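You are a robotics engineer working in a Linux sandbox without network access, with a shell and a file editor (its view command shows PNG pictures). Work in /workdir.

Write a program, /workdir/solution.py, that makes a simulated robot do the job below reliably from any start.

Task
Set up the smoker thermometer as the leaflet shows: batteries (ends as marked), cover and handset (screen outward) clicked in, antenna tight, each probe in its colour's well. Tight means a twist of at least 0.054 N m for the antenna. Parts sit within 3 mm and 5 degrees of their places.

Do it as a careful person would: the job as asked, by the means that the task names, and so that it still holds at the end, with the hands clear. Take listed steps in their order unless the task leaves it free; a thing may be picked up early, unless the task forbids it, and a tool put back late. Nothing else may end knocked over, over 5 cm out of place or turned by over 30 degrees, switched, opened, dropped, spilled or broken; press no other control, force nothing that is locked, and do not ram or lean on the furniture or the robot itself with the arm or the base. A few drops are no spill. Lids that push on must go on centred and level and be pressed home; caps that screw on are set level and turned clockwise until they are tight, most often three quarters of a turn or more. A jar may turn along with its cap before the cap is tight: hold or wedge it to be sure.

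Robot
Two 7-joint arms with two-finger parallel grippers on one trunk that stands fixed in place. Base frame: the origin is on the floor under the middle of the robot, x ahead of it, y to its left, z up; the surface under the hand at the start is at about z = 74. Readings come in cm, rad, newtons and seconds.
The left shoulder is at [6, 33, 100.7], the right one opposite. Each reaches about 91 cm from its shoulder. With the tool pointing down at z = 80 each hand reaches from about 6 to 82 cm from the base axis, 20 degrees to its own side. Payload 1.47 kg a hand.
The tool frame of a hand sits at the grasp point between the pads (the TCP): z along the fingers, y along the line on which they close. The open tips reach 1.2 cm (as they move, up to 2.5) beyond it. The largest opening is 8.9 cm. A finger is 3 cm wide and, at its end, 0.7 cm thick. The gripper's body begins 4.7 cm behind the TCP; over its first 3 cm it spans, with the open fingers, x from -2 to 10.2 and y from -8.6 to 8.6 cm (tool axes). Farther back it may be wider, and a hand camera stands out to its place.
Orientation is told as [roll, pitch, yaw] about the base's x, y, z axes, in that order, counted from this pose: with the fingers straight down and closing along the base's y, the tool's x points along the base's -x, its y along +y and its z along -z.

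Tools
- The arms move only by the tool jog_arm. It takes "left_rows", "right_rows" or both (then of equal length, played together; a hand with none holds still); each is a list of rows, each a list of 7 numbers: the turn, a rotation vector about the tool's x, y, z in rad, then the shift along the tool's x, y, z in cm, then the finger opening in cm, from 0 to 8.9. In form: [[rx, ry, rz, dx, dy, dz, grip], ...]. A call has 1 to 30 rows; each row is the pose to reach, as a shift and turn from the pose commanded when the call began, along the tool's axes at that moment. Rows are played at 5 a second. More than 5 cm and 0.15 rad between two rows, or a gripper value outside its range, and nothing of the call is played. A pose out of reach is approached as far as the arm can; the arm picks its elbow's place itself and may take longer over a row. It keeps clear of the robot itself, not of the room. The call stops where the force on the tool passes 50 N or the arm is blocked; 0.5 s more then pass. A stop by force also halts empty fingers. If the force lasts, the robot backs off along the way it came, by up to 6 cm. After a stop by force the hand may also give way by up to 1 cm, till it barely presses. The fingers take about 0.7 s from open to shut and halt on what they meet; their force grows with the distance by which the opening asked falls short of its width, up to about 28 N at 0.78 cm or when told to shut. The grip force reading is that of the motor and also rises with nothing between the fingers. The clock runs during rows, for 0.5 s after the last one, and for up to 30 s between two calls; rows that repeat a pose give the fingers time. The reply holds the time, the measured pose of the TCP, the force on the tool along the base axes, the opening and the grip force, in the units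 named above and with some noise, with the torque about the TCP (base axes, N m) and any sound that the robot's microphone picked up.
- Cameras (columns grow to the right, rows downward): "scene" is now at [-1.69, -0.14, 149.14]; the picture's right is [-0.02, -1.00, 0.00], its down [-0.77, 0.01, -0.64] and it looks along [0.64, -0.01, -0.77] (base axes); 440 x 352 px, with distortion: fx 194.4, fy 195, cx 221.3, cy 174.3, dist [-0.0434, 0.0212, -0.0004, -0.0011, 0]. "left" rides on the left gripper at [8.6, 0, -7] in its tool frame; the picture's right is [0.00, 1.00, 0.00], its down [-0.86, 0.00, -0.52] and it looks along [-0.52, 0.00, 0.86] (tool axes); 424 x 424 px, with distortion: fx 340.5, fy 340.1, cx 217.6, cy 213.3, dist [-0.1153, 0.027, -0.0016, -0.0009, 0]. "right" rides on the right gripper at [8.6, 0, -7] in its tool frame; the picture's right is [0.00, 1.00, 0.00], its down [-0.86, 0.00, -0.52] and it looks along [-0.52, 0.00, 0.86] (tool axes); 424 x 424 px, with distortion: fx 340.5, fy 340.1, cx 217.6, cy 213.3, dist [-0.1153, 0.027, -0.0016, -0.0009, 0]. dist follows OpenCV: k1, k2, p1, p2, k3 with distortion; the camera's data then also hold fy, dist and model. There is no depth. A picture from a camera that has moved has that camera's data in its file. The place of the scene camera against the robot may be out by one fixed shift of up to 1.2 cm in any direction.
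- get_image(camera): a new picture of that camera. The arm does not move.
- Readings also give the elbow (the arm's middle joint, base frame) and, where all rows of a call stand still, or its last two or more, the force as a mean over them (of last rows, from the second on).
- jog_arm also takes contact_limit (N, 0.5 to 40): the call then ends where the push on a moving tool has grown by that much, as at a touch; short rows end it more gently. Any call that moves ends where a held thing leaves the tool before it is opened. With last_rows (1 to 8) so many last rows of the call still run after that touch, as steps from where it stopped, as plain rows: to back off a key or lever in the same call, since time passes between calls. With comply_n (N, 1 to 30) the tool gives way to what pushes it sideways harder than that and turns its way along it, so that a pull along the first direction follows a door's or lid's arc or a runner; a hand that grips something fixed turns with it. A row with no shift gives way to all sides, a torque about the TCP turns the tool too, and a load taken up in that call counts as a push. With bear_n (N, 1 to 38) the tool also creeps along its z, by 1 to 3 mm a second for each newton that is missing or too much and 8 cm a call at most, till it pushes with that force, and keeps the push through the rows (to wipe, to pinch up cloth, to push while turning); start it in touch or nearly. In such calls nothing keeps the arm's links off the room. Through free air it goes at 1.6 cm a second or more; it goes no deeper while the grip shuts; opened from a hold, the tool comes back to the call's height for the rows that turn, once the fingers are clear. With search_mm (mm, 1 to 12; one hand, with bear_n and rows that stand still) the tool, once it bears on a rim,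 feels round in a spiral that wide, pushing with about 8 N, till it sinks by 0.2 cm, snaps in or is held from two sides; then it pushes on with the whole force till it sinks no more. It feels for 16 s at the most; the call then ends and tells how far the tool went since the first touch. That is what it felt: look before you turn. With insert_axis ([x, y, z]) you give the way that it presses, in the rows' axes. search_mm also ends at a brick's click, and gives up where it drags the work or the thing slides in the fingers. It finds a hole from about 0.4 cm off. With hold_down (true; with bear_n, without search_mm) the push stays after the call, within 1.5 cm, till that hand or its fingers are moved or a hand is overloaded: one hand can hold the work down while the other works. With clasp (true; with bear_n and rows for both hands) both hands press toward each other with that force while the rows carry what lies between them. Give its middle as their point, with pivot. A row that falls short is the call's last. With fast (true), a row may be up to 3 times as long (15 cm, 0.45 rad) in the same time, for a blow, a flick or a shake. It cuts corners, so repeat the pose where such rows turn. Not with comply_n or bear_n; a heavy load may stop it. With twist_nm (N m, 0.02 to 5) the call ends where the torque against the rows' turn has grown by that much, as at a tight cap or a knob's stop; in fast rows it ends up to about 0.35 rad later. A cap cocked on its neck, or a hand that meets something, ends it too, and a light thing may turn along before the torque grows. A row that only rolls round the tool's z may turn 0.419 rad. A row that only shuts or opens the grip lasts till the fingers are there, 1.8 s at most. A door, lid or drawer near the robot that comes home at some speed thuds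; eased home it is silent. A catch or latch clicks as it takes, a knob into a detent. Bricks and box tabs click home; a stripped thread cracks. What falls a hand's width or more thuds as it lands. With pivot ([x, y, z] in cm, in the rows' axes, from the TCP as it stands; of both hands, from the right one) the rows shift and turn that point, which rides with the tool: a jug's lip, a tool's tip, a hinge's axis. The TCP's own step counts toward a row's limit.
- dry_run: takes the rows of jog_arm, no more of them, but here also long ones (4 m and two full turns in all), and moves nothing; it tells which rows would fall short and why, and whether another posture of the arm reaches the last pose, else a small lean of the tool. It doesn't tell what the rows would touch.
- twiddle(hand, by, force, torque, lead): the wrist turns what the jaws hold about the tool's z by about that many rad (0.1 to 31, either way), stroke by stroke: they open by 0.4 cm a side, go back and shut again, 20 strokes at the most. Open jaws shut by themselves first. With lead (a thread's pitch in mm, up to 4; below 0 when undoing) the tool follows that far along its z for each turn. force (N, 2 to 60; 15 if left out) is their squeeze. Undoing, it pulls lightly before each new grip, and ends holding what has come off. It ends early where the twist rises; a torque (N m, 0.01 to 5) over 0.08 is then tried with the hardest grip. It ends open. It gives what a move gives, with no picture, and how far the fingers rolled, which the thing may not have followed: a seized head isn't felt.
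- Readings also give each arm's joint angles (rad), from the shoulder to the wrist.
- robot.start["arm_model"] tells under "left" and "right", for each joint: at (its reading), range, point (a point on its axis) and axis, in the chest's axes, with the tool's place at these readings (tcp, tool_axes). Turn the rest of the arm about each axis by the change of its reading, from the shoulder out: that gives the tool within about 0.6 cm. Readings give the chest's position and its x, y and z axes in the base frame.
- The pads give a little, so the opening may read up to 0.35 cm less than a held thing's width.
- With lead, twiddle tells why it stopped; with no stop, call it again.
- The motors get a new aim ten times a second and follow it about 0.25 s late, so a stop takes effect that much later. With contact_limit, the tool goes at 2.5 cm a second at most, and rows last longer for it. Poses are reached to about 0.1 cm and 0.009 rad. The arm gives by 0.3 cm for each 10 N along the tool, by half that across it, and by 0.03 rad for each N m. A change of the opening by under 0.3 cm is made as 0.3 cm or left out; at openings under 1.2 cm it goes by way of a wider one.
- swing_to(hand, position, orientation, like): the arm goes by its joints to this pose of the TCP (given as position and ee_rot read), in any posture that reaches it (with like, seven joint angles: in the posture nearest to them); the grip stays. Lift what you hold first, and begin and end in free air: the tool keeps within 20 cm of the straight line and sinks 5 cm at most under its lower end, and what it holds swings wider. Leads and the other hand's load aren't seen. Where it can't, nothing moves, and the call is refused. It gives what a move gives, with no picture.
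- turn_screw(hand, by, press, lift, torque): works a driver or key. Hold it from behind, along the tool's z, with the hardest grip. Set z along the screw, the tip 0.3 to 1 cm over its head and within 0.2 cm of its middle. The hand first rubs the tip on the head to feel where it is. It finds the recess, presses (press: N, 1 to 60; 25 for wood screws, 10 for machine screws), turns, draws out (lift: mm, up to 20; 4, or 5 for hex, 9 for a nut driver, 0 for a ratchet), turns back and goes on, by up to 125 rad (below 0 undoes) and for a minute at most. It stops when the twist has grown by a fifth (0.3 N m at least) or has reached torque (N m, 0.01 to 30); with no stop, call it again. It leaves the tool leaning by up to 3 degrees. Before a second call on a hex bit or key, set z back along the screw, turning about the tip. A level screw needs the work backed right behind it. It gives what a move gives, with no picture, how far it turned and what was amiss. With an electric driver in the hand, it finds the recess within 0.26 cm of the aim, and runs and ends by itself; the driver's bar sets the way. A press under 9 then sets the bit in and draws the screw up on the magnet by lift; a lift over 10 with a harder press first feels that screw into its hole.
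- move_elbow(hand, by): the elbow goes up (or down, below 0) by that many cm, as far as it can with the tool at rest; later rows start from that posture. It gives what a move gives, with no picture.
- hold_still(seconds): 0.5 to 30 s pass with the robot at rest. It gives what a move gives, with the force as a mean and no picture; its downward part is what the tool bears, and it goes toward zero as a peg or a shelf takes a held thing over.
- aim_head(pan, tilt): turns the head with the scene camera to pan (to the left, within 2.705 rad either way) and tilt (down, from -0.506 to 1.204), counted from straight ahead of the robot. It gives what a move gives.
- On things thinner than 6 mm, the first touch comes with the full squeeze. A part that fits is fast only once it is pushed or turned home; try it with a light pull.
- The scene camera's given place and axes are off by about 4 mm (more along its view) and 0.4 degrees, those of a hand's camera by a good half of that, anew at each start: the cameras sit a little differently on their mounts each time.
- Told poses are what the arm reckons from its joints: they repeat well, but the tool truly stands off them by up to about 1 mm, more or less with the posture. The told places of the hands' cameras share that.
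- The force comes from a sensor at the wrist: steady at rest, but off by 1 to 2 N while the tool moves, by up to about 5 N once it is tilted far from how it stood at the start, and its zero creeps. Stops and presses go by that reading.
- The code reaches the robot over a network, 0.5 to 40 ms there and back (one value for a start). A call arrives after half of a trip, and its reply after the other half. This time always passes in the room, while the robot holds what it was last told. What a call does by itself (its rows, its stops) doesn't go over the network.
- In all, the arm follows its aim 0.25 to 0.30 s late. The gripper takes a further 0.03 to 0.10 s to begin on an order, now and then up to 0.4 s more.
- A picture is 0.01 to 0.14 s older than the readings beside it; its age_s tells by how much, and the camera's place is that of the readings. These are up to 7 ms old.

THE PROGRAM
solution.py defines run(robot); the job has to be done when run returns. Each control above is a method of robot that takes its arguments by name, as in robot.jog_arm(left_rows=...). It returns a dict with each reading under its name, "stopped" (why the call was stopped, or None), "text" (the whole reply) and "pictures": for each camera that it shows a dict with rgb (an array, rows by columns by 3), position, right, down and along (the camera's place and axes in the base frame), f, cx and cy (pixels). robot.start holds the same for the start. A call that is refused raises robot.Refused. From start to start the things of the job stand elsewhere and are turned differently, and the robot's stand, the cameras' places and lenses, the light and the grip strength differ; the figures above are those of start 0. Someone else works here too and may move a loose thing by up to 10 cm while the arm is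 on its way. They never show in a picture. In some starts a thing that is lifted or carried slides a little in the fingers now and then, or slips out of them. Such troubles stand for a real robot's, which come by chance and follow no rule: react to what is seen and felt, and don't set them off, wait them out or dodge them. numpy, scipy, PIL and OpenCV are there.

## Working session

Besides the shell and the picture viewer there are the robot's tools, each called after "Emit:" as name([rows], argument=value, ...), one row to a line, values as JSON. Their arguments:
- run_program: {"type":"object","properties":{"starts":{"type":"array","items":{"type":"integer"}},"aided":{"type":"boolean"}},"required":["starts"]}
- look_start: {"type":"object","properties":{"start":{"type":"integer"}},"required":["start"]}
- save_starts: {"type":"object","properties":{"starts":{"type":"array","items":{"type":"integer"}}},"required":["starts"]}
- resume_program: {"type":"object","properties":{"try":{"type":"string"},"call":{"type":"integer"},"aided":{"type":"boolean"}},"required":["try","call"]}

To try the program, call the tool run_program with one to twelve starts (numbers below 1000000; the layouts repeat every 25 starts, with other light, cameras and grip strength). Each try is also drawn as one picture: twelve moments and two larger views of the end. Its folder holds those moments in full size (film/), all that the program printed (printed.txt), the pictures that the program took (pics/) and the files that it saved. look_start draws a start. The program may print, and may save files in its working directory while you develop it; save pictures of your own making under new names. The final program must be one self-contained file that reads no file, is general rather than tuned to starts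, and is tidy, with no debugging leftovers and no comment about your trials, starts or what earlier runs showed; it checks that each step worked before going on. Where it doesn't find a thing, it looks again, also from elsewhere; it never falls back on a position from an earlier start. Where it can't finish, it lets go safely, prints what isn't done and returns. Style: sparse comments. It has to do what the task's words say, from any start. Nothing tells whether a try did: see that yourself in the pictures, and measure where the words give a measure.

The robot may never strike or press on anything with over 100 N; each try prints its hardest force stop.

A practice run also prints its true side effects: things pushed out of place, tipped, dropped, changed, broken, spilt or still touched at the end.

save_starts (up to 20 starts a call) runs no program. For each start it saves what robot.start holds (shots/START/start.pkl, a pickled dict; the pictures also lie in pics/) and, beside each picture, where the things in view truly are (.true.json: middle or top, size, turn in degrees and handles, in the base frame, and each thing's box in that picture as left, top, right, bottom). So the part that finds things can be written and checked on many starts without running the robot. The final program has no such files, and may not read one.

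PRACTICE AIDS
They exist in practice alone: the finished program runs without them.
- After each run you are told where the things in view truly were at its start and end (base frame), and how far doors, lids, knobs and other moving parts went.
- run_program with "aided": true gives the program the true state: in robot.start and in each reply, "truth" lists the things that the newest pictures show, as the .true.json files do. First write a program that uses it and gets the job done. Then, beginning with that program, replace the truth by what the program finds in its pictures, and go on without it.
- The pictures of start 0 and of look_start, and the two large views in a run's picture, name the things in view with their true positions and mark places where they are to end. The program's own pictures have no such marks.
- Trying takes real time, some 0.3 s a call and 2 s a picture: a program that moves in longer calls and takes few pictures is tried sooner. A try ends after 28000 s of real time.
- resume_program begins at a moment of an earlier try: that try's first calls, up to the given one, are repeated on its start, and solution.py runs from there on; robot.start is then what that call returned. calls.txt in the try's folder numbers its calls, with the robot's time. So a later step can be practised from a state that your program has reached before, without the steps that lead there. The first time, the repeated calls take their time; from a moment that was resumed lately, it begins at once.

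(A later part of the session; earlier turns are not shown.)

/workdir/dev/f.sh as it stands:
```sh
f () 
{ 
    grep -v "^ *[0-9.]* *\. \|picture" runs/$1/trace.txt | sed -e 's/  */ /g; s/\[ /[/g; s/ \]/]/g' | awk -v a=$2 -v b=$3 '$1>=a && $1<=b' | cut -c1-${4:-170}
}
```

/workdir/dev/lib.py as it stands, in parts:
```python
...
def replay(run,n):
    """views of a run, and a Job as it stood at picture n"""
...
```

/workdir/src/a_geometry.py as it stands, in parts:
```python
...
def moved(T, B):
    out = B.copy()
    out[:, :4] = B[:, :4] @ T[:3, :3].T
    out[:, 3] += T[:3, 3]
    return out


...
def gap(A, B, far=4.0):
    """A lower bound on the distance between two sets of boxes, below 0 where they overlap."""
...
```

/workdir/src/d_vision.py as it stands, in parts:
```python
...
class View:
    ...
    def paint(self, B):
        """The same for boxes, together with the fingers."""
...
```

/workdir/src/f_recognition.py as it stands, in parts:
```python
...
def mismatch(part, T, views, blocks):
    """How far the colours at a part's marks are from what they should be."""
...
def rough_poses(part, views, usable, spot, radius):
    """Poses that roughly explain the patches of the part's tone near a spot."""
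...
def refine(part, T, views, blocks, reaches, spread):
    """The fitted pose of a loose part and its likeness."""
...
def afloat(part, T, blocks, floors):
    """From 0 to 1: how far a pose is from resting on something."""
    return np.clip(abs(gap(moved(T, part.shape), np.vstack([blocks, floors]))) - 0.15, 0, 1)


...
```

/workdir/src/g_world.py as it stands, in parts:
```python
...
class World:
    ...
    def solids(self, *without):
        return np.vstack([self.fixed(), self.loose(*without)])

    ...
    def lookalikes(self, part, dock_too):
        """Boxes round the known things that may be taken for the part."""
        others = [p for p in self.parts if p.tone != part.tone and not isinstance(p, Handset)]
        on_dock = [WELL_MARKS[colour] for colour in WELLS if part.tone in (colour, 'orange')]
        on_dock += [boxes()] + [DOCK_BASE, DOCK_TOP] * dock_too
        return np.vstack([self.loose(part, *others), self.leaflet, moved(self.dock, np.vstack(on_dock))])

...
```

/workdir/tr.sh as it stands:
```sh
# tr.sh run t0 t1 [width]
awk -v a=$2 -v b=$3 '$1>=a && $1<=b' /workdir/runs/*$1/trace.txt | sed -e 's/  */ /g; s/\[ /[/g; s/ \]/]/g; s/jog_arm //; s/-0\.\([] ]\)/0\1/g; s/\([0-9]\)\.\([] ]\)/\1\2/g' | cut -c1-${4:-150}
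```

```bash
cd /workdir && . dev/f.sh; f 042_start227 0 200 200; cat dev/lib.py dev/ml.py
```

```text
 0.0 >survey 
 0.0 >find_dock 
 32.4 >find red probe
 32.4 >inspect red probe [68.75 -32.91 86.14] [T([68.73 -26.95 75.67] x[1. 0. 0.] z[-0. 0. 1.]),T([68.75 -30.95 75.69] x[1. 0. 0.] z[-0. 0. 1.]),T([68.77 -34.95 75.7] x[1. 0. 0.] z[-0. 0. 1.]),T([68.7
 40.6 <inspect True T([68.66 -31.01 75.62] x[1. -0. 0.] z[-0. 0. 1.])
 40.6 <find None T([68.66 -31.01 75.62] x[1. -0. 0.] z[-0. 0. 1.])
 40.6 >find yellow probe
 40.6 >inspect yellow probe [68.75 -32.91 86.14] [T([68.73 -26.95 75.67] x[1. 0. 0.] z[-0. 0. 1.]),T([68.75 -30.95 75.69] x[1. 0. 0.] z[-0. 0. 1.]),T([68.77 -34.95 75.7] x[1. 0. 0.] z[-0. 0. 1.]),T([6
 47.8 <inspect True T([68.7 -39. 75.63] x[1. -0. 0.] z[-0. 0. 1.])
 47.8 <find None T([68.7 -39. 75.63] x[1. -0. 0.] z[-0. 0. 1.])
 47.8 >find green probe
 47.8 >inspect green probe [68.75 -32.91 86.14] [T([68.73 -26.95 75.67] x[1. 0. 0.] z[-0. 0. 1.]),T([68.75 -30.95 75.69] x[1. 0. 0.] z[-0. 0. 1.]),T([68.77 -34.95 75.7] x[1. 0. 0.] z[-0. 0. 1.]),T([68
 51.5 <inspect True T([68.66 -27. 75.66] x[1. -0. 0.] z[-0. 0. 1.])
 51.5 <find None T([68.66 -27. 75.66] x[1. -0. 0.] z[-0. 0. 1.])
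 51.5 >find blue probe
 51.5 >inspect blue probe [68.75 -32.91 86.14] [T([68.73 -26.95 75.67] x[1. 0. 0.] z[-0. 0. 1.]),T([68.75 -30.95 75.69] x[1. 0. 0.] z[-0. 0. 1.]),T([68.77 -34.95 75.7] x[1. 0. 0.] z[-0. 0. 1.]),T([68.
 58.7 <inspect True T([68.67 -35.03 75.69] x[1. -0. 0.] z[-0. 0. 1.])
 58.7 <find None T([68.67 -35.03 75.69] x[1. -0. 0.] z[-0. 0. 1.])
 58.7 >find handset
 58.7 >inspect_dock handset
 58.7 <inspect_dock False None
 58.7 >inspect handset [62.32 -36.64 76.]
 58.7 <inspect True T([62.4 -36.5 76.09] x[-0.01 0. 1.] z[-0.95 -0.32 -0.01])
 58.7 <find None T([62.4 -36.5 76.09] x[-0.01 0. 1.] z[-0.95 -0.32 -0.01])
 58.7 >find antenna
 58.7 >inspect antenna [72.6 7.07 79.04] [T([72.6 7.06 75.14] x[1. 0. 0.] z[-0. 0. 1.])]
 67.4 <inspect True T([72.69 6.97 75.12] x[1. -0. 0.] z[-0. 0. 1.])
 67.4 <find None T([72.69 6.97 75.12] x[1. -0. 0.] z[-0. 0. 1.])
 67.4 >find cover
 67.4 >inspect_dock cover
 67.4 <inspect_dock False None
 68.9 >inspect cover [66.27 16.06 76.]
 72.7 <inspect True T([66.21 15.92 75.89] x[1. -0. -0.] z[0. 0. 1.])
 72.7 <find None T([66.21 15.92 75.89] x[1. -0. -0.] z[0. 0. 1.])
 72.7 >find battery
 72.7 >inspect_dock battery
 72.7 <inspect_dock False None
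 72.7 >inspect battery [55.7 15.59 76.]
 72.7 <inspect True T([55.46 14.97 75.78] x[0. 0.01 -1.] z[-0.27 -0.96 -0.01])
 72.7 <find None T([55.46 14.97 75.78] x[0. 0.01 -1.] z[-0.27 -0.96 -0.01])
 72.7 >find battery
 72.7 >inspect_dock battery
 72.7 <inspect_dock False None
 72.7 >inspect battery [75.34 13.21 76.]
 72.7 <inspect True T([75.45 14.03 75.67] x[0.01 0.04 -1.] z[0.14 0.99 0.04])
 72.7 <find None T([75.45 14.03 75.67] x[0.01 0.04 -1.] z[0.14 0.99 0.04])
 72.7 >find battery
 72.7 >inspect_dock battery
 72.7 <inspect_dock False None
 72.7 >inspect battery [50.34 4.83 76.]
 80.7 <inspect False None
 80.7 >inspect battery [50.34 4.83 76.]
 80.7 <inspect False None
 80.7 >inspect battery [64.23 -5.47 76.]
 80.7 <inspect False None
 92.8 >inspect battery [50.91 5.7 76.]
 92.8 <inspect False None
 92.8 >inspect battery [61.52 -5.93 76.]
 92.8 <inspect False None
 92.8 >inspect battery [64.21 -5.95 76.]
 92.8 <inspect False None
 92.8 >inspect battery [67.01 -6.02 76.]
 99.4 <inspect False None
 124.8 !find Lost('the battery is nowhere to be seen')
 124.8 >finish 
import pickle,glob,sys,time,types
sys.path.insert(0,'/workdir/dev')
for f in sorted(glob.glob('/workdir/src/[a-x]_*.py')): exec(compile(open(f).read(),f,'exec'))
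from cam0 import save
np.set_printoptions(suppress=True,linewidth=170,precision=3)
LENS=pose(np.c_[Y,np.cross([-.517,0,.856],Y),unit(np.array([-.517,0,.856]))],[8.6,0,-7]);LENS[:3,1]=unit(LENS[:3,1])
class FakeArm:
    def __init__(s,side): s.side=side;s.camera=LENS;s.gains=np.ones(3);s.width=8.9
def load(run,src='cam'):
    log=pickle.load(open(glob.glob(f'/workdir/runs/*{run}/log.pkl')[-1],'rb'));arms={k:FakeArm(k) for k in('left','right')};V={}
    for i,c in enumerate(log):
        a=arms[c['side']];a.width=c['width'];a.pose=c['T'];v=View(c,a);v.truth=c.get('truth');v.name=c['name'];v.data=c
        V[c['name']]=V[i]=v
    return V,arms
def true_dock(V):
    for v in V.values():
        for t in v.truth:
            if t['name']=='thermometer dock': return pose(rot((t['yaw']+90)*DEG*Z),[*t['centre'][:2],75.2])
def overlay(v,items,scale=2,crop=None,gamma=.65):
    m=cv2.resize((255*(np.clip(v.rgb,0,255)/255.)**gamma).astype('u1'),None,fx=scale,fy=scale,interpolation=cv2.INTER_CUBIC)
    for body,T,blocks in items:
        C=inv(v.pose)@T;E=outline(v,body,C,moved(inv(v.pose),blocks))
        if not len(E): continue
        uv=v.pixels(apply(C,E[:,0]));tg,n,w=trace(v,v.rgb,E,C,2)
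        for p,e,k in zip(uv,np.linalg.norm(tg-uv,axis=1),w): cv2.circle(m,tuple(((p+.5)*scale*4-2).astype(int)),5,(255,0,255) if k==0 else (0,255,255) if e<.6 else (0,0,255),-1,cv2.LINE_AA,2)
    if crop is not None:
        c,r=crop;c=np.clip(c,r,424-r);m=m[int((c[1]-r)*scale):int((c[1]+r)*scale),int((c[0]-r)*scale):int((c[0]+r)*scale)].copy()
    return m
RUNS=[f.split('/')[-2][3:] for f in sorted(glob.glob('/workdir/runs/02[2-4]*/log.pkl'))]
def ready(run):
    V,arms=load(run,'T');cal=pickle.load(open('/workdir/dev/cal.pkl','rb'))
    for s,a in arms.items(): m,g,T=cal[run,s];a.camera=LENS@pose(rot(m[3:]),m[:3]);a.gains=g*.7;a.dock=T
    th={}
    for v in V.values():
        for t in v.truth: th[t['name'],tuple(t['centre'])]=t
    return V,arms,list(th.values())
def crop(v,P,r,scale,items=(),gamma=.8): return overlay(v,items,scale,(v.project(np.array(P,float)),r),gamma)
class _A: pass
class _Rb: pass
def replay(run,n):
    """views of a run, and a Job as it stood at picture n"""
    log=pickle.load(open(glob.glob(f'/workdir/runs/*{run}/log.pkl')[-1],'rb'));V=[]
    r=_Rb();r.start=pickle.load(open('/workdir/shots/%d/start.pkl'%(int(run.split('start')[1])%25),'rb'));J=Job(r)
    c=log[n];J.dock,J.board,J.leaflet=c['dock'],c['board'],c['leaflet']
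    A={}
    for c in log:
        a=A.setdefault(c['side'],_A());a.side,a.width,a.pose,a.camera,a.gains=c['side'],c['width'],c['T'],c['camera'],c['gains']
        v=View(c,a);v.data=c;v.truth=c['truth'];V.append(v)
    for a in J.arms:
        a.aim=a.home
        if a.side in A: a.camera=A[a.side].camera
    if log[n]['parts']:
        f=J.find;J.find=lambda p:None;J.views=V[:8];J.list_parts();J.find=f
        for p,(name,place,held,side) in zip(J.parts,log[n]['parts']): p.place,p.held=place,held
    return V,J
"""montage of logged pictures: ml.py cols scale run:name,name ..."""
import sys,pickle,glob,cv2,numpy as np
sys.path.insert(0,'/workdir/dev')
from cam0 import save
ims=[]
for a in sys.argv[3:]:
    r,_,names=a.partition(':')
    for f in sorted(glob.glob(f'/workdir/runs/*{r}/log.pkl')):
        for i,c in enumerate(pickle.load(open(f,'rb'))):
            if not names or c['name'] in names.split(',') or str(i) in names.split(','):
                m=cv2.resize(np.asarray(c['rgb']),None,fx=float(sys.argv[2]),fy=float(sys.argv[2]),interpolation=cv2.INTER_AREA if float(sys.argv[2])<1 else cv2.INTER_CUBIC).copy()
                cv2.putText(m,'%s %d %s'%(f.split('/')[-2][9:],i,c['name']),(3,12),0,.45,(0,255,255),1);ims.append(m)
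save(ims,int(sys.argv[1]))
```

```bash
cd /workdir && sh tr.sh 042_start227 66 130 160 | grep -E "picture|inspect" ; rm -f v/a.png; python dev/ml.py 4 0.9 042_start227:19,20,21,22,23,24,25,26; cat src/e_parts.py
```

```text
 67.4 picture 17 left
 67.4 <inspect True T([72.69 6.97 75.12] x[1 0 0] z[0 0 1])
 67.4 >inspect_dock cover
 67.4 <inspect_dock False None
 68.9 picture 18 left
 68.9 >inspect cover [66.27 16.06 76]
 71.0 picture 19 left
 72.7 picture 20 left
 72.7 <inspect True T([66.21 15.92 75.89] x[1 0 0] z[0 0 1])
 72.7 >inspect_dock battery
 72.7 <inspect_dock False None
 72.7 >inspect battery [55.7 15.59 76]
 72.7 <inspect True T([55.46 14.97 75.78] x[0 0.01 -1] z[-0.27 -0.96 -0.01])
 72.7 >inspect_dock battery
 72.7 <inspect_dock False None
 72.7 >inspect battery [75.34 13.21 76]
 72.7 <inspect True T([75.45 14.03 75.67] x[0.01 0.04 -1] z[0.14 0.99 0.04])
 72.7 >inspect_dock battery
 72.7 <inspect_dock False None
 72.7 >inspect battery [50.34 4.83 76]
 76.8 picture 21 left
 80.7 picture 22 left
 80.7 <inspect False None
 80.7 >inspect battery [50.34 4.83 76]
 80.7 <inspect False None
 80.7 >inspect battery [64.23 -5.47 76]
 80.7 <inspect False None
 84.5 picture 23 left
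 86.1 picture 24 left
 90.2 picture 25 right
 92.8 picture 26 right
 92.8 >inspect battery [50.91 5.7 76]
 92.8 <inspect False None
 92.8 >inspect battery [61.52 -5.93 76]
 92.8 <inspect False None
 92.8 >inspect battery [64.21 -5.95 76]
 92.8 <inspect False None
 92.8 >inspect battery [67.01 -6.02 76]
 97.3 picture 27 right
 99.4 picture 28 right
 99.4 <inspect False None
 106.5 picture 29 left
 110.9 picture 30 left
 116.2 picture 31 right
 120.5 picture 32 right
 122.5 picture 33 right
 124.8 picture 34 right


# ---------------------------------------------------------------- parts

Grasp = namedtuple('Grasp', 'tool width opening cost')
GRAZE = -0.12
NEUTRAL, ORANGE = (0.3, 0.33, 0.37), (0.63, 0.27, 0.1)


def spins(step):
    return [turn(a * DEG * Z) for a in range(0, 360, step)]


def pinch(tip, direction, closing, width, spare, cost):
    """The grasp that has the middle of the fingertips at tip."""
    tool = frame(np.cross(closing, direction), direction, tip - tip_reach(width) * direction)
    return Grasp(tool, width, min(width + spare, OPEN), cost)


def end_grasps(width, heights, spare):
    """Grasps from the upper end of a rod; the fingers' lowest corner comes to one of the heights."""
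    return [pinch((z + 1.5 * np.sin(tilt * DEG)) * Z, rot(tilt * DEG * Y) @ -Z, side * Y, width, spare,
                  tilt / 25 + rank / 2)
            for rank, z in enumerate(heights) for tilt in (0, 8, 16, 24, 32) for side in (1, -1)]


def cross_grasps(width, z0, z1, tilts, spares, depth=0.42):
    """Grasps across the stretch of a rod from z0 to z1."""
    out, line = [], np.outer(np.arange(z0, z1, 0.05), Z)
    for tilt, offset, side, spare in product(tilts, np.arange(-7, 8) * 0.4, (1, -1), spares):
        direction = rot(tilt * DEG * Y) @ -X
        tip = ((z0 + z1) / 2 + offset) * Z - (depth - 1.5 * abs(np.sin(tilt * DEG))) * X
        grasp = pinch(tip, direction, side * Y, width, spare, 0)
        Q = apply(inv(grasp.tool), line)
        pinched = line[(abs(Q[:, 0]) < 1.5) & (Q[:, 2] < tip_reach(width)), 2]
        if len(pinched) > 16:
            cost = abs(pinched.mean() - (z0 + z1) / 2) / 2 + 30 / len(pinched) + 0.5 * (spare < max(spares))
            out.append(grasp._replace(cost=cost + 8 * (0.42 - depth)))
    return out


def length_grasps(length, middle, spares):
    """Grasps of a lying rod by its two ends."""
    return [pinch(np.array([-depth, offset, middle]), -X, side * Z, length, spare,
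                  4 + abs(offset) + (spare < 1.5) - 5 * depth)
            for depth, offset, side, spare in product((0.45, 0.3, 0.15), (0, 0.5, -0.5, 1, -1), (1, -1), spares)]


def box_grasps(middle, half, costs, bite, tilts, spares, overhang=0.1):
    """Grasps of a box; costs holds the pairs of an approach direction and a closing axis."""
    out = []
    for (straight, closing), cost in costs.items():
        straight, closing = np.array(straight), np.array(closing)
        across = np.cross(straight, closing)
        depth, length, width = (half @ abs(a) for a in (straight, across, 2 * closing))
        room = int(max(length - 1.5 + overhang, 0) / 0.8)
        for k, tilt, side, spare in product(range(-room, room + 1), tilts, (1, -1), spares):
            reach = min(bite - depth, depth - 0.3 - 1.5 * abs(np.sin(tilt * DEG)))
            direction = rot(tilt * DEG * closing) @ straight
            tip = middle + reach * straight + 0.8 * k * across
            if length < 1.5:
                tip = tip + 0.5 * bite * np.tan(tilt * DEG) * np.cross(closing, straight)
            out.append(pinch(tip, direction, side * closing, width, spare,
                             cost + abs(k) / 2 + abs(tilt) / 25 + 0.5 * (spare < max(spares))))
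    return out


class Part:
    """A loose part.

    core: the corners of the piece by whose tone it is found; shape: boxes round it; rests: the ways
    it may lie, the safest first; flip_axes: half turns that leave the core as it is; marks: points,
    with the way they face and their colour, that tell those flips apart; turns: turns about z that
    change nothing; seat: its place in the dock's frame; entry and rim: its height over the seat when
    it has gone in freely and when it has missed; play: how far it may be off and still go in."""
    turns, marks, round, large, snug, proof = [np.eye(4)], [], False, False, False, 0.6

    def __init__(self, name, seat, lead):
        self.name, self.seat, self.lead = name, seat, np.array(lead, float)
        self.place = self.holder = self.held = self.source = None
        self.stands, self.views, self.failed = [], [], []
        self.done = self.clicked = self.faint = False
        self.margin = GRAZE
        self.middle = (self.core.min(0) + self.core.max(0)) / 2
        self.flips = [shift(self.middle) @ turn(np.pi * axis) @ shift(-self.middle) for axis in self.flip_axes]

    @property
    def pose(self):
        return self.holder.aim @ self.held if self.holder else self.place

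    def facing(self, T):
        """The way that the side faces from which the part has to be seen, if there is one."""
        return None

    def levelled(self, T):
        """The same pose, for a round part with its y axis level."""
        if not self.round:
            return T
        y = np.cross(Z, T[:3, 2]) if abs(T[2, 2]) < 0.995 else Y
        return frame(np.cross(y, T[:3, 2]), T[:3, 2], T[:3, 3])


class Battery(Part):
    """Its z axis points to the white plus end."""
    tone, round, turns, flip_axes = 'green', True, spins(5), [0 * Y, Y]
    core = lathe((0.7, -2.5), (0.7, 1.0))
    shape = boxes((-0.7, 0.7, -0.7, 0.7, -2.5, 2.5))
    body = Body([Band(0.7, -2.5, 1.0, 'green'), Band(0.7, 1.0, 2.45, 'any')], boxes())
    marks = [(p, unit(p * [1, 1, 0]), NEUTRAL) for p in lathe((0.7, 1.4), (0.7, 1.7), (0.7, 2.0))]
    rests = [rot(90 * DEG * Y)]
    grasps = (cross_grasps(1.4, -2.4, 2.4, (0, 8, -8, 18, -18, 30, -30, 45, -45), (1.5, 0.6))
              + cross_grasps(1.4, -2.4, 2.4, (0, 12, -12), (0.9,), 0.24) + length_grasps(5.0, 0, (1.6, 0.8)))
    entry, rim, play = 0.55, 1.5, 0.14


class Cover(Part):
    """Its x axis is the long one and its tab points along z."""
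    tone, large, turns, flip_axes = 'dark', True, [np.eye(4), turn(np.pi * Z)], [0 * X, X]
    shape = boxes((-5, 5, -3, 3, -0.1, 0.1), (-1.7, 1.7, -0.7, 0.7, 0.1, 1.4),
                  (4.2, 4.55, -2.55, 2.55, -0.8, -0.1), (-4.55, -4.2, -2.55, 2.55, -0.8, -0.1))
    core = corners(shape)[0]
    body = Body([solid(P, 'any' if i == 1 else 'dark') for i, P in enumerate(corners(shape))], shape)
    rests = [np.eye(3), rot(25 * DEG * X), rot(-25 * DEG * X)]
    grasps = (box_grasps(0.75 * Z, shape[1, 4], {((0, 0, -1), (0, 1, 0)): 0, ((0, 0, -1), (1, 0, 0)): 1},
                         1.0, (0, 8, -8, 16, -16), (2.4, 1.2))
              + box_grasps(0 * Z, np.array([4, 3, 1.0]), {((0, 0, 1), (0, 1, 0)): 2}, 1.4, (0,), (2.4,)))
    entry, rim, play, snug = 0.13, 0.72, 0.2, True


class Antenna(Part):
    """Its origin is at the threaded end."""
    tone, round, turns, flip_axes = 'dark', True, spins(10), [0 * Y, Y]
    core = lathe((0.63, 0), (0.63, 7.8))
    shape = boxes((-0.9, 0.9, -0.9, 0.9, 0, 2.3), (-0.63, 0.63, -0.63, 0.63, 2.3, 7.8))
    body = Body([solid(lathe((0.9, 0), (0.9, 2.2), (0.63, 2.7)), 'dark', None, 4),
                 solid(lathe((0.63, 2.2), (0.63, 7.2), (0.4, 7.8)), 'dark', None, 4)], boxes())
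    rests = [rot(93 * DEG * Y), np.eye(3)]
    grasps = end_grasps(1.27, (4.4, 3.2), 2.2) + cross_grasps(1.27, 2.8, 7.2, range(-60, 46, 15), (1.6, 0.6))
    grasps = [g for g in grasps if gap(moved(g.tool, gripper(g.width)), boxes((-0.9, 0.9, -0.9, 0.9, 0, 2.5))) > 0]
    grasps += cross_grasps(1.8, 0.2, 2.2, range(-45, 46, 15), (1.6, 0.6), 0.25) + length_grasps(7.8, 3.9, (0.9,))
    entry, rim, play, snug = 0.5, 0.9, 0.2, True


class Probe(Part):
    """Its origin is at the needle's point."""
    round, turns, flip_axes = True, spins(10), [0 * Y, Y]
    core = lathe((0.45, 8.8), (0.75, 9.0), (0.75, 11.7), (0.5, 12.1))
    shape = boxes((-0.75, 0.75, -0.75, 0.75, 8.8, 12.1), (-0.2, 0.2, -0.2, 0.2, 0, 8.8))
    rests = [rot(86 * DEG * Y), np.eye(3)]
    grasps = (end_grasps(1.5, (9.4,), 1.2) + cross_grasps(1.5, 9, 11.7, range(-45, 46, 15), (1.6, 0.6))
              + cross_grasps(1.5, 9, 11.7, range(-45, 46, 15), (0.7,), 0.2))
    entry, rim, play, proof = 0.0, 8.8, 0.3, 0.3

    def __init__(self, colour):
        super().__init__(f'{colour} probe', shift(WELLS[colour] - 8.8 * Z), (4.5, -22.5, 10.8))
        self.tone = colour
        self.stands = [shift([4.5, -16.5 - 4 * k, 0.4]) for k in range(4)]
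        needle = solid(lathe((0.02, 0), (0.2, 0.8), (0.2, 8.8)), 'needle', lambda P: P[:, 2] > 8, 4)
        self.body = Body([solid(self.core, colour, None, 4), needle], boxes((-0.55, 0.55, -0.55, 0.55, 9, 11.7)))


class Handset(Part):
    """Its screen faces -x and lies toward +z, above the buttons."""
    tone, large, flip_axes = 'orange', True, [0 * X, X, Y, Z]
    shape = boxes((-0.9, 0.9, -2.8, 2.8, -3.9, 3.9))
    core = chamfered(shape, 0.2)
    body = Body([solid(core, 'orange')], boxes())
    marks = [(np.array([x, y, z]), np.sign(x) * X, NEUTRAL if x < 0 < z else ORANGE)
             for x in (-0.9, 0.9) for y in (-0.8, 0.8) for z in (-2.2, -1.9, 1.9, 2.2)]
    rests = [rot(90 * DEG * Y), np.eye(3), rot(90 * DEG * X)]
    grasps = box_grasps(0 * Z, shape[0, 4], {
        (tuple(s * d), tuple(c)): cost for s in (1, -1) for d, c, cost in (
            (X, Y, 0), (Z, Y, 0), (X, Z, 1.5), (Z, X, 1), (Y, X, 1))}, 1.7, (0, 12, -12, 24, -24), (2.2, 1.0))
    grasps += box_grasps(0 * Z, shape[0, 4], {((s, 0, 0), (0, 1, 0)): 3 for s in (1, -1)}, 1.1, (0, 12, -12), (0.8,), 1.7)
    entry, rim, play, snug = 0.1, 1.5, 0.2, True

    def facing(self, T):
        return -T[:3, 0]
```

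View /workdir/v/a.png

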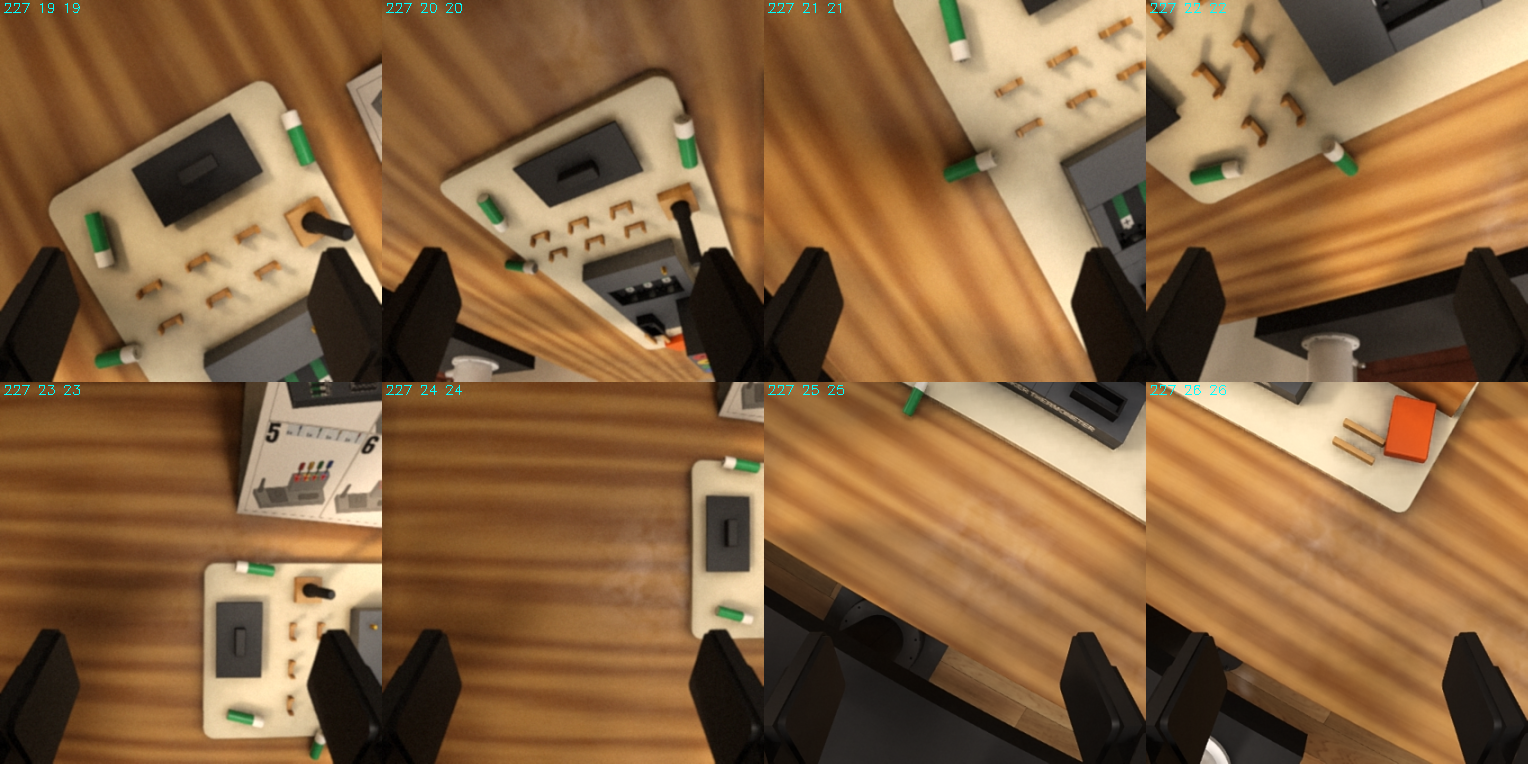

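```bash
cd /workdir && cat src/d_vision.py && cat > dev/t30.py <<'E'
from lib import *
V,J=replay('042_start227',22)
part=J.parts[2]
print([(p.name,p.place is not None) for p in J.parts])
views=[V[21],V[22]];spot=np.array([50.34,4.83,76])
blocks=J.solids(part);ground=J.ground
usable=[~v.paint(J.lookalikes(part,False)) for v in views]
for T in rough_poses(part,views,usable,spot,4):
    print('rough',T[:3,3],T[:3,2])
    for spread in ((1, 1, 1, 0.25, 0.25, 0.25), (1, 1, 0.02, 0.002, 0.002, 0.25)):
        F,s=refine(part,T,views,blocks,(14,9,5,3,2),spread)
        print('  ',F[:3,3],F[:3,2],s,gap(moved(F,part.shape[:1]),ground),afloat(part,F,blocks,ground))
        for flip in part.flips:
            G,s=refine(part,F@flip,views,blocks,(6,3,2),(0.4,0.4,0.4,0.1,0.1,0.1))
            print('      ',G[:3,3],G[:3,2],s,mismatch(part,G,views,blocks),gap(moved(G,part.shape[:1]),ground))
print(J.board)
E
cd dev; python t30.py
```

```text
# ---------------------------------------------------------------- pictures

def camera_pose(data):
    axes = Rotation.from_matrix(np.c_[data['right'], data['down'], data['along']]).as_matrix()
    return pose(axes, data['position'])


class View:
    """A picture from a hand's camera."""

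    def __init__(self, data, arm):
        self.arm, self.width, self.tool = arm, arm.width, arm.pose
        self.raw = cv2.GaussianBlur(np.asarray(data['rgb'], np.float32), (0, 0), 0.6)
        self.size = np.array(self.raw.shape[1::-1])
        self.focal = np.array([data['f'], data.get('fy', data['f'])], float)
        self.centre = np.array([data['cx'], data['cy']], float)
        self.dist = np.array(data.get('dist', np.zeros(5)), float)
        self.region = True

    @property
    def pose(self):
        return self.tool @ self.arm.camera

    @property
    def rgb(self):
        return self.raw * self.arm.gains.astype(np.float32)

    def pixels(self, Q):
        """Pixels of points in the camera's frame."""
        xy = np.clip(Q[..., :2] / np.maximum(Q[..., 2:], 0.1), -1.3, 1.3)
        k1, k2, p1, p2, k3 = self.dist
        r2 = (xy ** 2).sum(-1, keepdims=True)
        bent = xy * (1 + r2 * (k1 + r2 * (k2 + r2 * k3)) + 2 * (xy @ [p2, p1])[..., None]) + r2 * [p2, p1]
        return self.centre + self.focal * bent

    def project(self, P):
        return self.pixels(apply(inv(self.pose), P))

    def within(self, uv, margin=4):
        return ((uv >= margin) & (uv < self.size - 1 - margin)).all(-1)

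    def rays(self, uv):
        K = np.array([[self.focal[0], 0, self.centre[0]], [0, self.focal[1], self.centre[1]], [0, 0, 1]])
        xy = cv2.undistortPoints(np.asarray(uv, float).reshape(-1, 1, 2), K, self.dist)[:, 0]
        return unit(np.c_[xy, np.ones(len(xy))] @ self.pose[:3, :3].T)

    def at_height(self, uv, z):
        eye, rays = self.pose[:3, 3], self.rays(uv)
        return eye + rays * ((z - eye[2]) / np.minimum(rays[:, 2], -0.05))[:, None]

    def sees(self, P, blocks):
        blocks = np.vstack([blocks, moved(self.tool, fingers(self.width))])
        return self.within(self.project(P)) & ~hidden(P, self.pose[:3, 3], blocks)

    def colours(self, P):
        return sample(self.rgb, self.project(P))

    def mask(self, tone):
        hsv = cv2.cvtColor(self.rgb, cv2.COLOR_RGB2HSV)
        hsv[..., 0] = (hsv[..., 0] + 30) % 360 - 30
        ranges = [cv2.inRange(hsv, np.float32(low), np.float32(high)) for low, high in SHADES[tone]]
        return np.any(ranges, 0) & self.region

    def keep_to_changes(self, before, height):
        """Limits the masks to what differs from an earlier picture from the same place."""
        pixels = np.indices(self.size).T
        then = before.colours(self.at_height(pixels, height).reshape(*pixels.shape[:2], 3))
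        now, then = (np.log(cv2.GaussianBlur(image.mean(2), (0, 0), 1) + 6) for image in (self.rgb, then))
        now, near = now - np.median(now - then), np.ones((3, 3), np.uint8)
        changed = np.maximum(cv2.erode(then, near) - now, now - cv2.dilate(then, near)) > 0.11
        self.region = cv2.morphologyEx(changed.view(np.uint8), cv2.MORPH_CLOSE, np.ones((7, 7), np.uint8)) > 0

    def shows(self, mask, P):
        return sample(mask.astype(np.float32), self.project(P))

    def hull(self, P):
        """The mask of the pixels that a convex thing covers."""
        mask = np.zeros(self.raw.shape[:2], np.uint8)
        Q = apply(inv(self.pose), P)
        Q = Q[Q[:, 2] > 1]
        if len(Q) > 2:
            cv2.fillConvexPoly(mask, cv2.convexHull(np.round(self.pixels(Q)).astype(np.int32)), 1)
        return mask.view(bool)

    def paint(self, B):
        """The same for boxes, together with the fingers."""
        pixels = np.indices(self.size // 4).T
        enter, leave = ray_hits(self.pose[:3, 3], self.rays(4 * pixels + 1.5),
                                np.vstack([B, moved(self.tool, fingers(self.width))]))
        mask = (leave > np.maximum(enter, 0)).any(1).reshape(pixels.shape[:2])
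        return cv2.resize(mask.astype(np.float32), self.raw.shape[1::-1]) > 0.1


def filled(mask):
    out = mask.astype(np.uint8)
    cv2.drawContours(out, cv2.findContours(out, cv2.RETR_EXTERNAL, cv2.CHAIN_APPROX_SIMPLE)[0], -1, 1, -1)
    return out > 0


def blobs(mask, least):
    """The patches of a mask, each as its own mask, its middle and its area."""
    mask = cv2.morphologyEx(filled(mask).view(np.uint8), cv2.MORPH_OPEN, np.ones((3, 3), np.uint8))
    _, labels, stats, middles = cv2.connectedComponentsWithStats(mask)
    return [(labels == i, middles[i], stats[i, 4]) for i in np.argsort(-stats[:, 4]) if i and stats[i, 4] >= least]


def halves(blob):
    """A patch cut in two across and along, in case that it is two things that touch."""
    pixels = np.indices(blob.shape[::-1]).T
    offsets = pixels - pixels[blob].mean(0)
    axes = np.linalg.eigh(np.cov(offsets[blob].T))[1].T
    return [half for axis in (*axes, *-axes) for half in blobs(blob & (offsets @ axis > 0), 40)[:1]]


def crossing(eyes, rays):
    """The point nearest to the rays, and how far they miss it."""
    across = [np.eye(3) - np.outer(ray, ray) for ray in rays]
    point = np.linalg.lstsq(np.vstack(across), np.concatenate([A @ e for A, e in zip(across, eyes)]), rcond=None)[0]
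    return point, max(np.linalg.norm(A @ (point - e)) for A, e in zip(across, eyes))


def sample(image, uv):
    uv = np.asarray(uv, np.float32)
    flat = uv.reshape(-1, uv.shape[-2], 2)
    out = cv2.remap(image, flat, None, cv2.INTER_LINEAR, borderMode=cv2.BORDER_REPLICATE)
    return out.reshape(uv.shape[:-1] + image.shape[2:])


# ---------------------------------------------------------------- fitting shapes to edges

def hull_edges(piece, C, focal):
    """Points on the outline of a convex piece with their tangents and outward directions."""
    Q = apply(C, piece.points)
    if Q[:, 2].min() < 1.5:
        return None
    flat = Q[:, :2] / Q[:, 2:] * focal
    a = cv2.convexHull(flat.astype(np.float32), returnPoints=False)[:, 0]
    b = np.roll(a, -1)
    side = flat[b] - flat[a]
    length = np.linalg.norm(side, axis=1) + 1e-9
    ends = np.cumsum(length)
    n = int(np.clip(ends[-1] / piece.spacing, 10, 300))
    s = (np.arange(n) + 0.5) / n * ends[-1]
    before, k, after = (np.searchsorted(ends, (s + d) % ends[-1]) for d in (-2, 0, 2))
    keep = (unit(side[before]) * unit(side[after])).sum(1) > 0.7
    keep &= ~(piece.mute[a[k]] & piece.mute[b[k]])
    k, u = k[keep], 1 - ((ends[k] - s) / length[k])[keep]
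    near, far = (1 - u) / Q[a[k], 2], u / Q[b[k], 2]
    tangent = piece.points[b[k]] - piece.points[a[k]]
    P = piece.points[a[k]] + tangent * (far / (near + far))[:, None]
    return np.stack([P, unit(tangent), unit(P - piece.points.mean(0))], 1), flat[a]


def band_edges(band, eye):
    """The same for the side of a cylinder round the z axis."""
    mid, half = np.arctan2(eye[1], eye[0]), np.arccos(min(band.radius / np.hypot(*eye[:2]), 1))
    rows = []
    for angle in (mid - half, mid + half):
        out = np.array([np.cos(angle), np.sin(angle), 0])
        rows += [(band.radius * out + z * Z, Z, out) for z in np.linspace(band.z0 + 0.3, band.z1 - 0.3, 10)]
    for angle in mid + half * np.linspace(-0.45, 0.45, 5):
        out = np.array([np.cos(angle), np.sin(angle), 0])
        rows += [(band.radius * out + z * Z, np.cross(Z, out), s * Z) for z, s in ((band.z0, -1), (band.z1, 1))]
    return np.array(rows)


def outline(view, body, C, blocks):
    """The visible edge points of a body at C in the camera's frame.

    Each comes with its tangent, the way outward, its tone and, on a needle, the point across from it."""
    eye, edges, rings = inv(C)[:3, 3], [], []
    for piece in body.pieces:
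        if isinstance(piece, Band):
            edges.append((piece, band_edges(piece, eye)))
        elif piece.normal is None or unit(eye - piece.points.mean(0)) @ piece.normal > 0.3:
            found = hull_edges(piece, C, view.focal)
            if found:
                edges.append((piece, found[0]))
                if piece.normal is None:
                    rings.append((piece, found[1]))
    rows = [np.zeros((0, 5, 3))]
    for piece, E in edges:
        Q = apply(C, E[:, 0])
        keep = view.within(view.pixels(Q))
        for other, ring in rings:
            if other is not piece and getattr(piece, 'normal', 0) is None and other.tone == piece.tone:
                side = unit(np.roll(ring, -1, 0) - ring)
                d = (Q[:, :2] / Q[:, 2:] * view.focal)[:, None] - ring
                keep &= (side[:, 0] * d[..., 1] - side[:, 1] * d[..., 0]).min(1) < -2
        tone = np.broadcast_to(unit(np.array(TONES[piece.tone], float)), (len(E), 1, 3))
        twin = E[:, :1] * [-1, -1, 1] if piece.tone == 'needle' else E[:, :1]
        rows.append(np.concatenate([E, tone, twin], 1)[keep])
    E = np.concatenate(rows)
    return E[~hidden(E[:, 0], eye, np.vstack([body.blocks, moved(inv(C), blocks)]))] if len(E) else E


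def steps(view, image, E, C, reach):
    """The edge points' pixels and normals, and the step in colour at each distance s along the normals."""
    uv, along, out = (view.pixels(apply(C, E[:, 0] + 0.01 * d)) for d in (0, E[:, 1], E[:, 2]))
    tangent = unit(along - uv)
    normal = tangent[:, ::-1] * [1, -1]
    normal *= np.sign((normal * (out - uv)).sum(1))[:, None]
    s = np.arange(-reach - 1, reach + 1.01, 0.5)

    def across(points):
        line = points[:, None] + s[:, None] * normal[:, None]
        profile = sum(sample(image, line + k * tangent[:, None]) for k in (-1.5, 0, 1.5)) / 3
        drop = profile[:, :-2] - profile[:, 2:]
        drop = (drop[:, :-2] + 2 * drop[:, 1:-1] + drop[:, 2:]) / 4
        return np.where(E[:, 3].any(1)[:, None], (drop * E[:, None, 3]).sum(2), np.linalg.norm(drop, axis=2))

    drop, paired = across(uv), (E[:, 4] != E[:, 0]).any(1)
    if paired.any():
        drop[paired] = np.sqrt(drop[paired] * across(view.pixels(apply(C, E[:, 4])))[paired])
    return uv, normal, s[2:-2], drop


def trace(view, image, E, C, reach):
    """Looks across each edge point for the step in colour: its pixel, the normal and the strength."""
    uv, normal, s, drop = steps(view, image, E, C, reach)
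    i = np.argmax((drop * (1 - 0.4 * (s / reach) ** 2))[:, 1:-1], 1) + 1
    k = np.arange(len(i))
    i = np.clip(i - 1 + np.argmax([drop[k, i + d] for d in (-1, 0, 1)], 0), 1, len(s) - 2)
    a, b, c = (drop[k, i + d] for d in (-1, 0, 1))
    offset = s[i] + 0.25 * (a - c) / np.minimum(a - 2 * b + c, -1e-6)
    found = (b >= a) & (b >= c) & (b > 3)
    return uv + np.where(found, offset, 0)[:, None] * normal, normal, np.minimum(b / 12, 1) * found


def align(targets, place, spread, reaches):
    """Finds the parameters x for which the bodies' outlines lie on the pictures' edges.

    A target is a view, a body and what may hide it; place(x) gives each body in its camera's frame.
    Returns x and, for each target, how many points were looked for and how many were met."""
    spread = np.asarray(spread, float)
    x = np.zeros(len(spread))
    images = [view.rgb for view, _, _ in targets]
    covers = [moved(inv(view.pose), blocks) for view, _, blocks in targets]
    for reach in reaches:
        marks = []
        for (view, body, _), image, blocks, C in zip(targets, images, covers, place(x)):
            E = outline(view, body, C, blocks)
            marks.append((view, E[:, 0], *trace(view, image, E, C, reach)) if len(E) else None)
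        if not any(marks):
            return x, np.zeros((len(targets), 2))

        def misses(x):
            return np.concatenate([((m[0].pixels(apply(C, m[1])) - m[2]) * m[3]).sum(1)
                                   for m, C in zip(marks, place(x)) if m])

        strength = np.concatenate([m[4] for m in marks if m])
        r = misses(x)
        J = np.stack([(misses(x + 1e-3 * d) - r) / 1e-3 for d in np.diag(spread)], 1)
        y = np.zeros(len(x))
        for scale in np.geomspace(reach / 2, max(reach / 6, 0.45), 6):
            w = strength / (1 + ((r + J @ y) / scale) ** 2)
            y = np.linalg.solve(J.T @ (J * w[:, None]) + np.eye(len(x)), -J.T @ (w * r) - x / spread)
        x = x + y * spread
    met = iter((abs(r + J @ y) < 1.1) & (strength > 0))
    return x, np.array([(len(m[1]), sum(next(met) for _ in m[1])) if m else (0, 0) for m in marks], float)


def nudged(T, x, pivot):
    return pivot @ pose(rot(x[3:6]), x[:3]) @ inv(pivot) @ T


def fit(views, body, T, spread, blocks, reaches=(8, 5, 3, 2), pivot=None):
    """Refines a body's pose. The spread tells how far it may shift and turn in the pivot's frame."""
    pivot = shift(T[:3, 3]) if pivot is None else pivot
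    targets = [(v, body, np.vstack([blocks, moved(v.tool, fingers(v.width))])) for v in views]
    cameras = [inv(v.pose) for v in views]
    x, counts = align(targets, lambda x: [C @ nudged(T, x, pivot) for C in cameras], spread, reaches)
    return nudged(T, x, pivot), counts


def agreement(counts, least=12):
    """The share of the outline that was met."""
    looked, met = np.reshape(counts, (-1, 2)).sum(0)
    return met / max(looked, least)
[('battery', True), ('battery', True), ('battery', False), ('cover', True), ('antenna', True), ('red probe', True), ('yellow probe', True), ('green probe', True), ('blue probe', True), ('handset', True)]
rough [49.108  4.781 74.7  ] [-0.978  0.208  0.   ]
   [49.768  4.603 74.988] [-0.911  0.048 -0.41 ] 0.6454725921154022 -0.6016703202135254 0.4516703202135254
       [49.772  4.599 74.99 ] [-0.909  0.043 -0.415] 0.6376115322113037 0.39622244585305455 -0.6105869495380372
       [51.153  4.521 75.603] [ 0.918 -0.057  0.394] 0.9078504959742228 0.1392975285897652 0.04791601622793529
   [49.64   4.505 74.696] [-0.996  0.089 -0.   ] 0.28821565210819244 -0.0826777396918601 0.0
       [49.781  4.6   74.977] [-0.943  0.042 -0.331] 0.4485718011856079 0.39838455008963747 -0.43712481306306117
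       [51.194  4.407 75.009] [ 0.984 -0.117  0.136] 0.433163483440876 0.19410215992773713 -0.702127296236549
[[  1.     -0.004  -0.001  64.17 ]
 [  0.004   1.      0.004 -10.474]
 [  0.001  -0.004   1.     75.2  ]
 [  0.      0.      0.      1.   ]]
```

```bash
cd /workdir && for r in 230 231 234; do echo == $r; grep -n -B14 -A1 "^.*!take" runs/042_start$r/trace.txt | cut -c1-210; done
```

```text
== 230
250- 216.8    picture 33 left
251- 216.8    >confirm battery view33
252- 216.8    <confirm None T([62.13 11.28 76.33] x[ 0.   -0.03 -1.  ] z[-0.04  1.   -0.03])
253- 216.8    <plan_pick Choice(5.7 left T([62.09 12.14 78.38] x[ 0.04 -1.    0.03] z[ 0.   -0.03 -1.  ]) open 2.9) 
254- 218.1    . jog_arm l 1  p[62.02 12.03 84.29] w3.00 F[-0.2 -0.3  0. ]  
255- 218.1    >close_in left T([62.09 12.14 78.38] x[ 0.04 -1.    0.03] z[ 0.   -0.03 -1.  ])
256- 219.5     . jog_arm l 4  p[62.08 12.21 81.89] w3.00 F[-0.2 -0.6 -0.1]  
257- 221.2     . jog_arm l 6 3.5 p[62.08 12.2  79.49] w3.00 F[-0.2 -0.5  0.2]  
258- 223.0     . jog_arm l 6 3 p[62.08 12.09 78.43] w3.00 F[ 0.  -0.2  0.3]  
259- 223.0    <close_in True 
260- 223.0    >take left battery grasp T([62.09 12.14 78.38] x[ 0.04 -1.    0.03] z[ 0.   -0.03 -1.  ])
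261- 224.3     . jog_arm l 1  p[62.25 12.21 78.47] w1.79 F[ 3.   0.5 -0.3]  
262- 225.3     . jog_arm l 1  p[62.06 12.12 78.5 ] w2.89 F[-0.2 -0.4 -0.1]  
263- 226.6     . jog_arm l 4  p[62.1  12.27 82.95] w2.89 F[-0.2 -0.1  0.1]  
264: 226.6    !take Trouble('the fingers missed the battery')
265- 226.6   !pick Trouble('the fingers missed the battery')
--
286- 244.8    picture 36 left
287- 244.8    >confirm battery view36
288- 244.8    <confirm None T([61.92 11.17 76.27] x[-0.  -0.1 -1. ] z[ 0.03  0.99 -0.1 ])
289- 244.8    <plan_pick Choice(5.8 left T([61.74 11.85 78.47] x[0.01 1.   0.04] z[ 0.09  0.04 -1.  ]) open 2.9) 
290- 246.1    . jog_arm l 1  p[61.92 12.03 84.42] w2.96 F[-0.1 -0.4 -0.1]  
291- 246.1    >close_in left T([61.74 11.85 78.47] x[0.01 1.   0.04] z[ 0.09  0.04 -1.  ])
292- 247.4     . jog_arm l 4  p[61.39 11.72 82.02] w2.96 F[-0.3 -0.1 -0.1]  
293- 249.2     . jog_arm l 6 3.5 p[61.62 11.78 79.56] w2.96 F[-0.6  0.2  0. ]  
294- 250.9     . jog_arm l 6 3 p[61.78 11.84 78.48] w2.96 F[-0.6  0.  -0.3]  
295- 250.9    <close_in True 
296- 250.9    >take left battery grasp T([61.74 11.85 78.47] x[0.01 1.   0.04] z[ 0.09  0.04 -1.  ])
297- 256.5     . jog_arm l 1  p[61.96 11.87 78.54] w1.76 F[ 3.8 -0.6 -0.5]  
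298- 257.9     . jog_arm l 1  p[61.96 11.87 78.54] w2.92 F[-0.6  0.2  0. ]  
299- 259.2     . jog_arm l 4  p[61.33 11.68 82.99] w2.92 F[-0.5 -0.1 -0.3]  
300: 259.2    !take Trouble('the fingers missed the battery')
301- 259.2   !pick Trouble('the fingers missed the battery')
--
322- 277.0    picture 39 left
323- 277.0    >confirm battery view39
324- 277.0    <confirm None T([61.87 11.14 76.21] x[-0.01 -0.11 -0.99] z[ 0.06  0.99 -0.11])
325- 277.0    <plan_pick Choice(6.8 left T([61.32 11.87 78.33] x[0.02 1.   0.02] z[ 0.26  0.01 -0.97]) open 2.9) 
326- 278.5    . jog_arm l 1  p[59.82 12.13 84.13] w2.96 F[-0.9  0.2 -0.2]  
327- 278.5    >close_in left T([61.32 11.87 78.33] x[0.02 1.   0.02] z[ 0.26  0.01 -0.97])
328- 279.8     . jog_arm l 4  p[60.42 11.78 81.69] w2.96 F[-0.9  0.3 -0.2]  
329- 281.6     . jog_arm l 6 3.5 p[61.   11.87 79.5 ] w2.96 F[-1.   0.3 -0.2]  
330- 283.5     . jog_arm l 7 3 p[61.38 11.91 78.31] w2.96 F[-0.6  0.2 -0.2]  
331- 283.5    <close_in True 
332- 283.5    >take left battery grasp T([61.32 11.87 78.33] x[0.02 1.   0.02] z[ 0.26  0.01 -0.97])
333- 289.1     . jog_arm l 1  p[61.53 11.9  78.43] w1.79 F[ 3.7 -0.3 -0.4]  
334- 290.4     . jog_arm l 1  p[61.53 11.9  78.42] w2.89 F[-0.9  0.4 -0.4]  
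335- 291.8     . jog_arm l 4  p[60.1  11.84 82.65] w2.89 F[-1.1  0.5 -0.3]  
336: 291.8    !take Trouble('the fingers missed the battery')
337- 291.8   !pick Trouble('the fingers missed the battery')
== 231
116-  94.3    picture 25 left
117-  94.3    >confirm battery view25
118-  94.3    <confirm None T([56.99 29.85 75.9 ] x[-0.  0. -1.] z[-0.63  0.77  0.  ])
119-  94.3    <plan_pick Choice(2.7 left T([56.99 29.85 77.98] x[-0.63  0.77  0.  ] z[-0.  0. -1.]) open 2.9) 
120-  95.9    . jog_arm l 1  p[57.03 29.77 83.96] w2.97 F[-0.1 -0.2  0.4]  
121-  95.9    >close_in left T([56.99 29.85 77.98] x[-0.63  0.77  0.  ] z[-0.  0. -1.])
122-  97.3     . jog_arm l 4  p[56.96 29.84 81.47] w2.97 F[-0.1 -0.2  0.5]  
123-  99.0     . jog_arm l 6 3.5 p[57.06 29.82 79.24] w2.97 F[-0.2 -0.1  0.5]  
124- 101.0     . jog_arm l 7 3 p[56.95 29.88 77.91] w2.97 F[0.  0.2 0.3]  
125- 101.0    <close_in True 
126- 101.0    >take left battery grasp T([56.99 29.85 77.98] x[-0.63  0.77  0.  ] z[-0.  0. -1.])
127- 102.1     . jog_arm l 1  p[56.95 29.88 77.91] w0.00 F[-0.1 -0.1  0.5]  
128- 103.3     . jog_arm l 1  p[56.95 29.88 77.91] w2.88 F[ 0.  -0.2  0.3]  
129- 104.8     . jog_arm l 4  p[56.97 29.93 82.45] w2.88 F[ 0.  -0.2  0.2]  
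130: 104.8    !take Trouble('the fingers missed the battery')
131- 104.8   !pick Trouble('the fingers missed the battery')
== 234
167- 155.0    picture 26 left
168- 155.0    >confirm battery view26
169- 155.0    <confirm None T([57.16 16.96 76.44] x[-0.   -0.03 -1.  ] z[ 0.    1.   -0.03])
170- 155.0    <plan_pick Choice(4.8 left T([57.16 17.01 78.51] x[-0.   -1.    0.03] z[-0.   -0.03 -1.  ]) open 2.9) 
171- 156.3    . jog_arm l 1  p[57.06 16.87 84.49] w3.00 F[-1.   0.2 -0.1]  
172- 156.3    >close_in left T([57.16 17.01 78.51] x[-0.   -1.    0.03] z[-0.   -0.03 -1.  ])
173- 157.7     . jog_arm l 4  p[57.15 17.14 82.01] w3.00 F[-0.5  0.2 -0.4]  
174- 159.5     . jog_arm l 6 3.5 p[57.16 17.05 79.65] w3.00 F[-0.3  0.5 -0.1]  
175- 161.3     . jog_arm l 6 3 p[57.19 16.99 78.55] w3.00 F[-0.4  0.3  0. ]  
176- 161.3    <close_in True 
177- 161.3    >take left battery grasp T([57.16 17.01 78.51] x[-0.   -1.    0.03] z[-0.   -0.03 -1.  ])
178- 162.3     . jog_arm l 1  p[57.18 16.99 78.56] w2.31 F[-0.2  0.3  0. ]  
179- 163.3     . jog_arm l 1  p[57.18 16.99 78.56] w2.92 F[-0.2  0.5  0.1]  
180- 164.7     . jog_arm l 4  p[57.1  17.15 83.03] w2.92 F[-1.   0.1 -0.3]  
181: 164.7    !take Trouble('the fingers missed the battery')
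182- 164.7   !pick Trouble('the fingers missed the battery')
```

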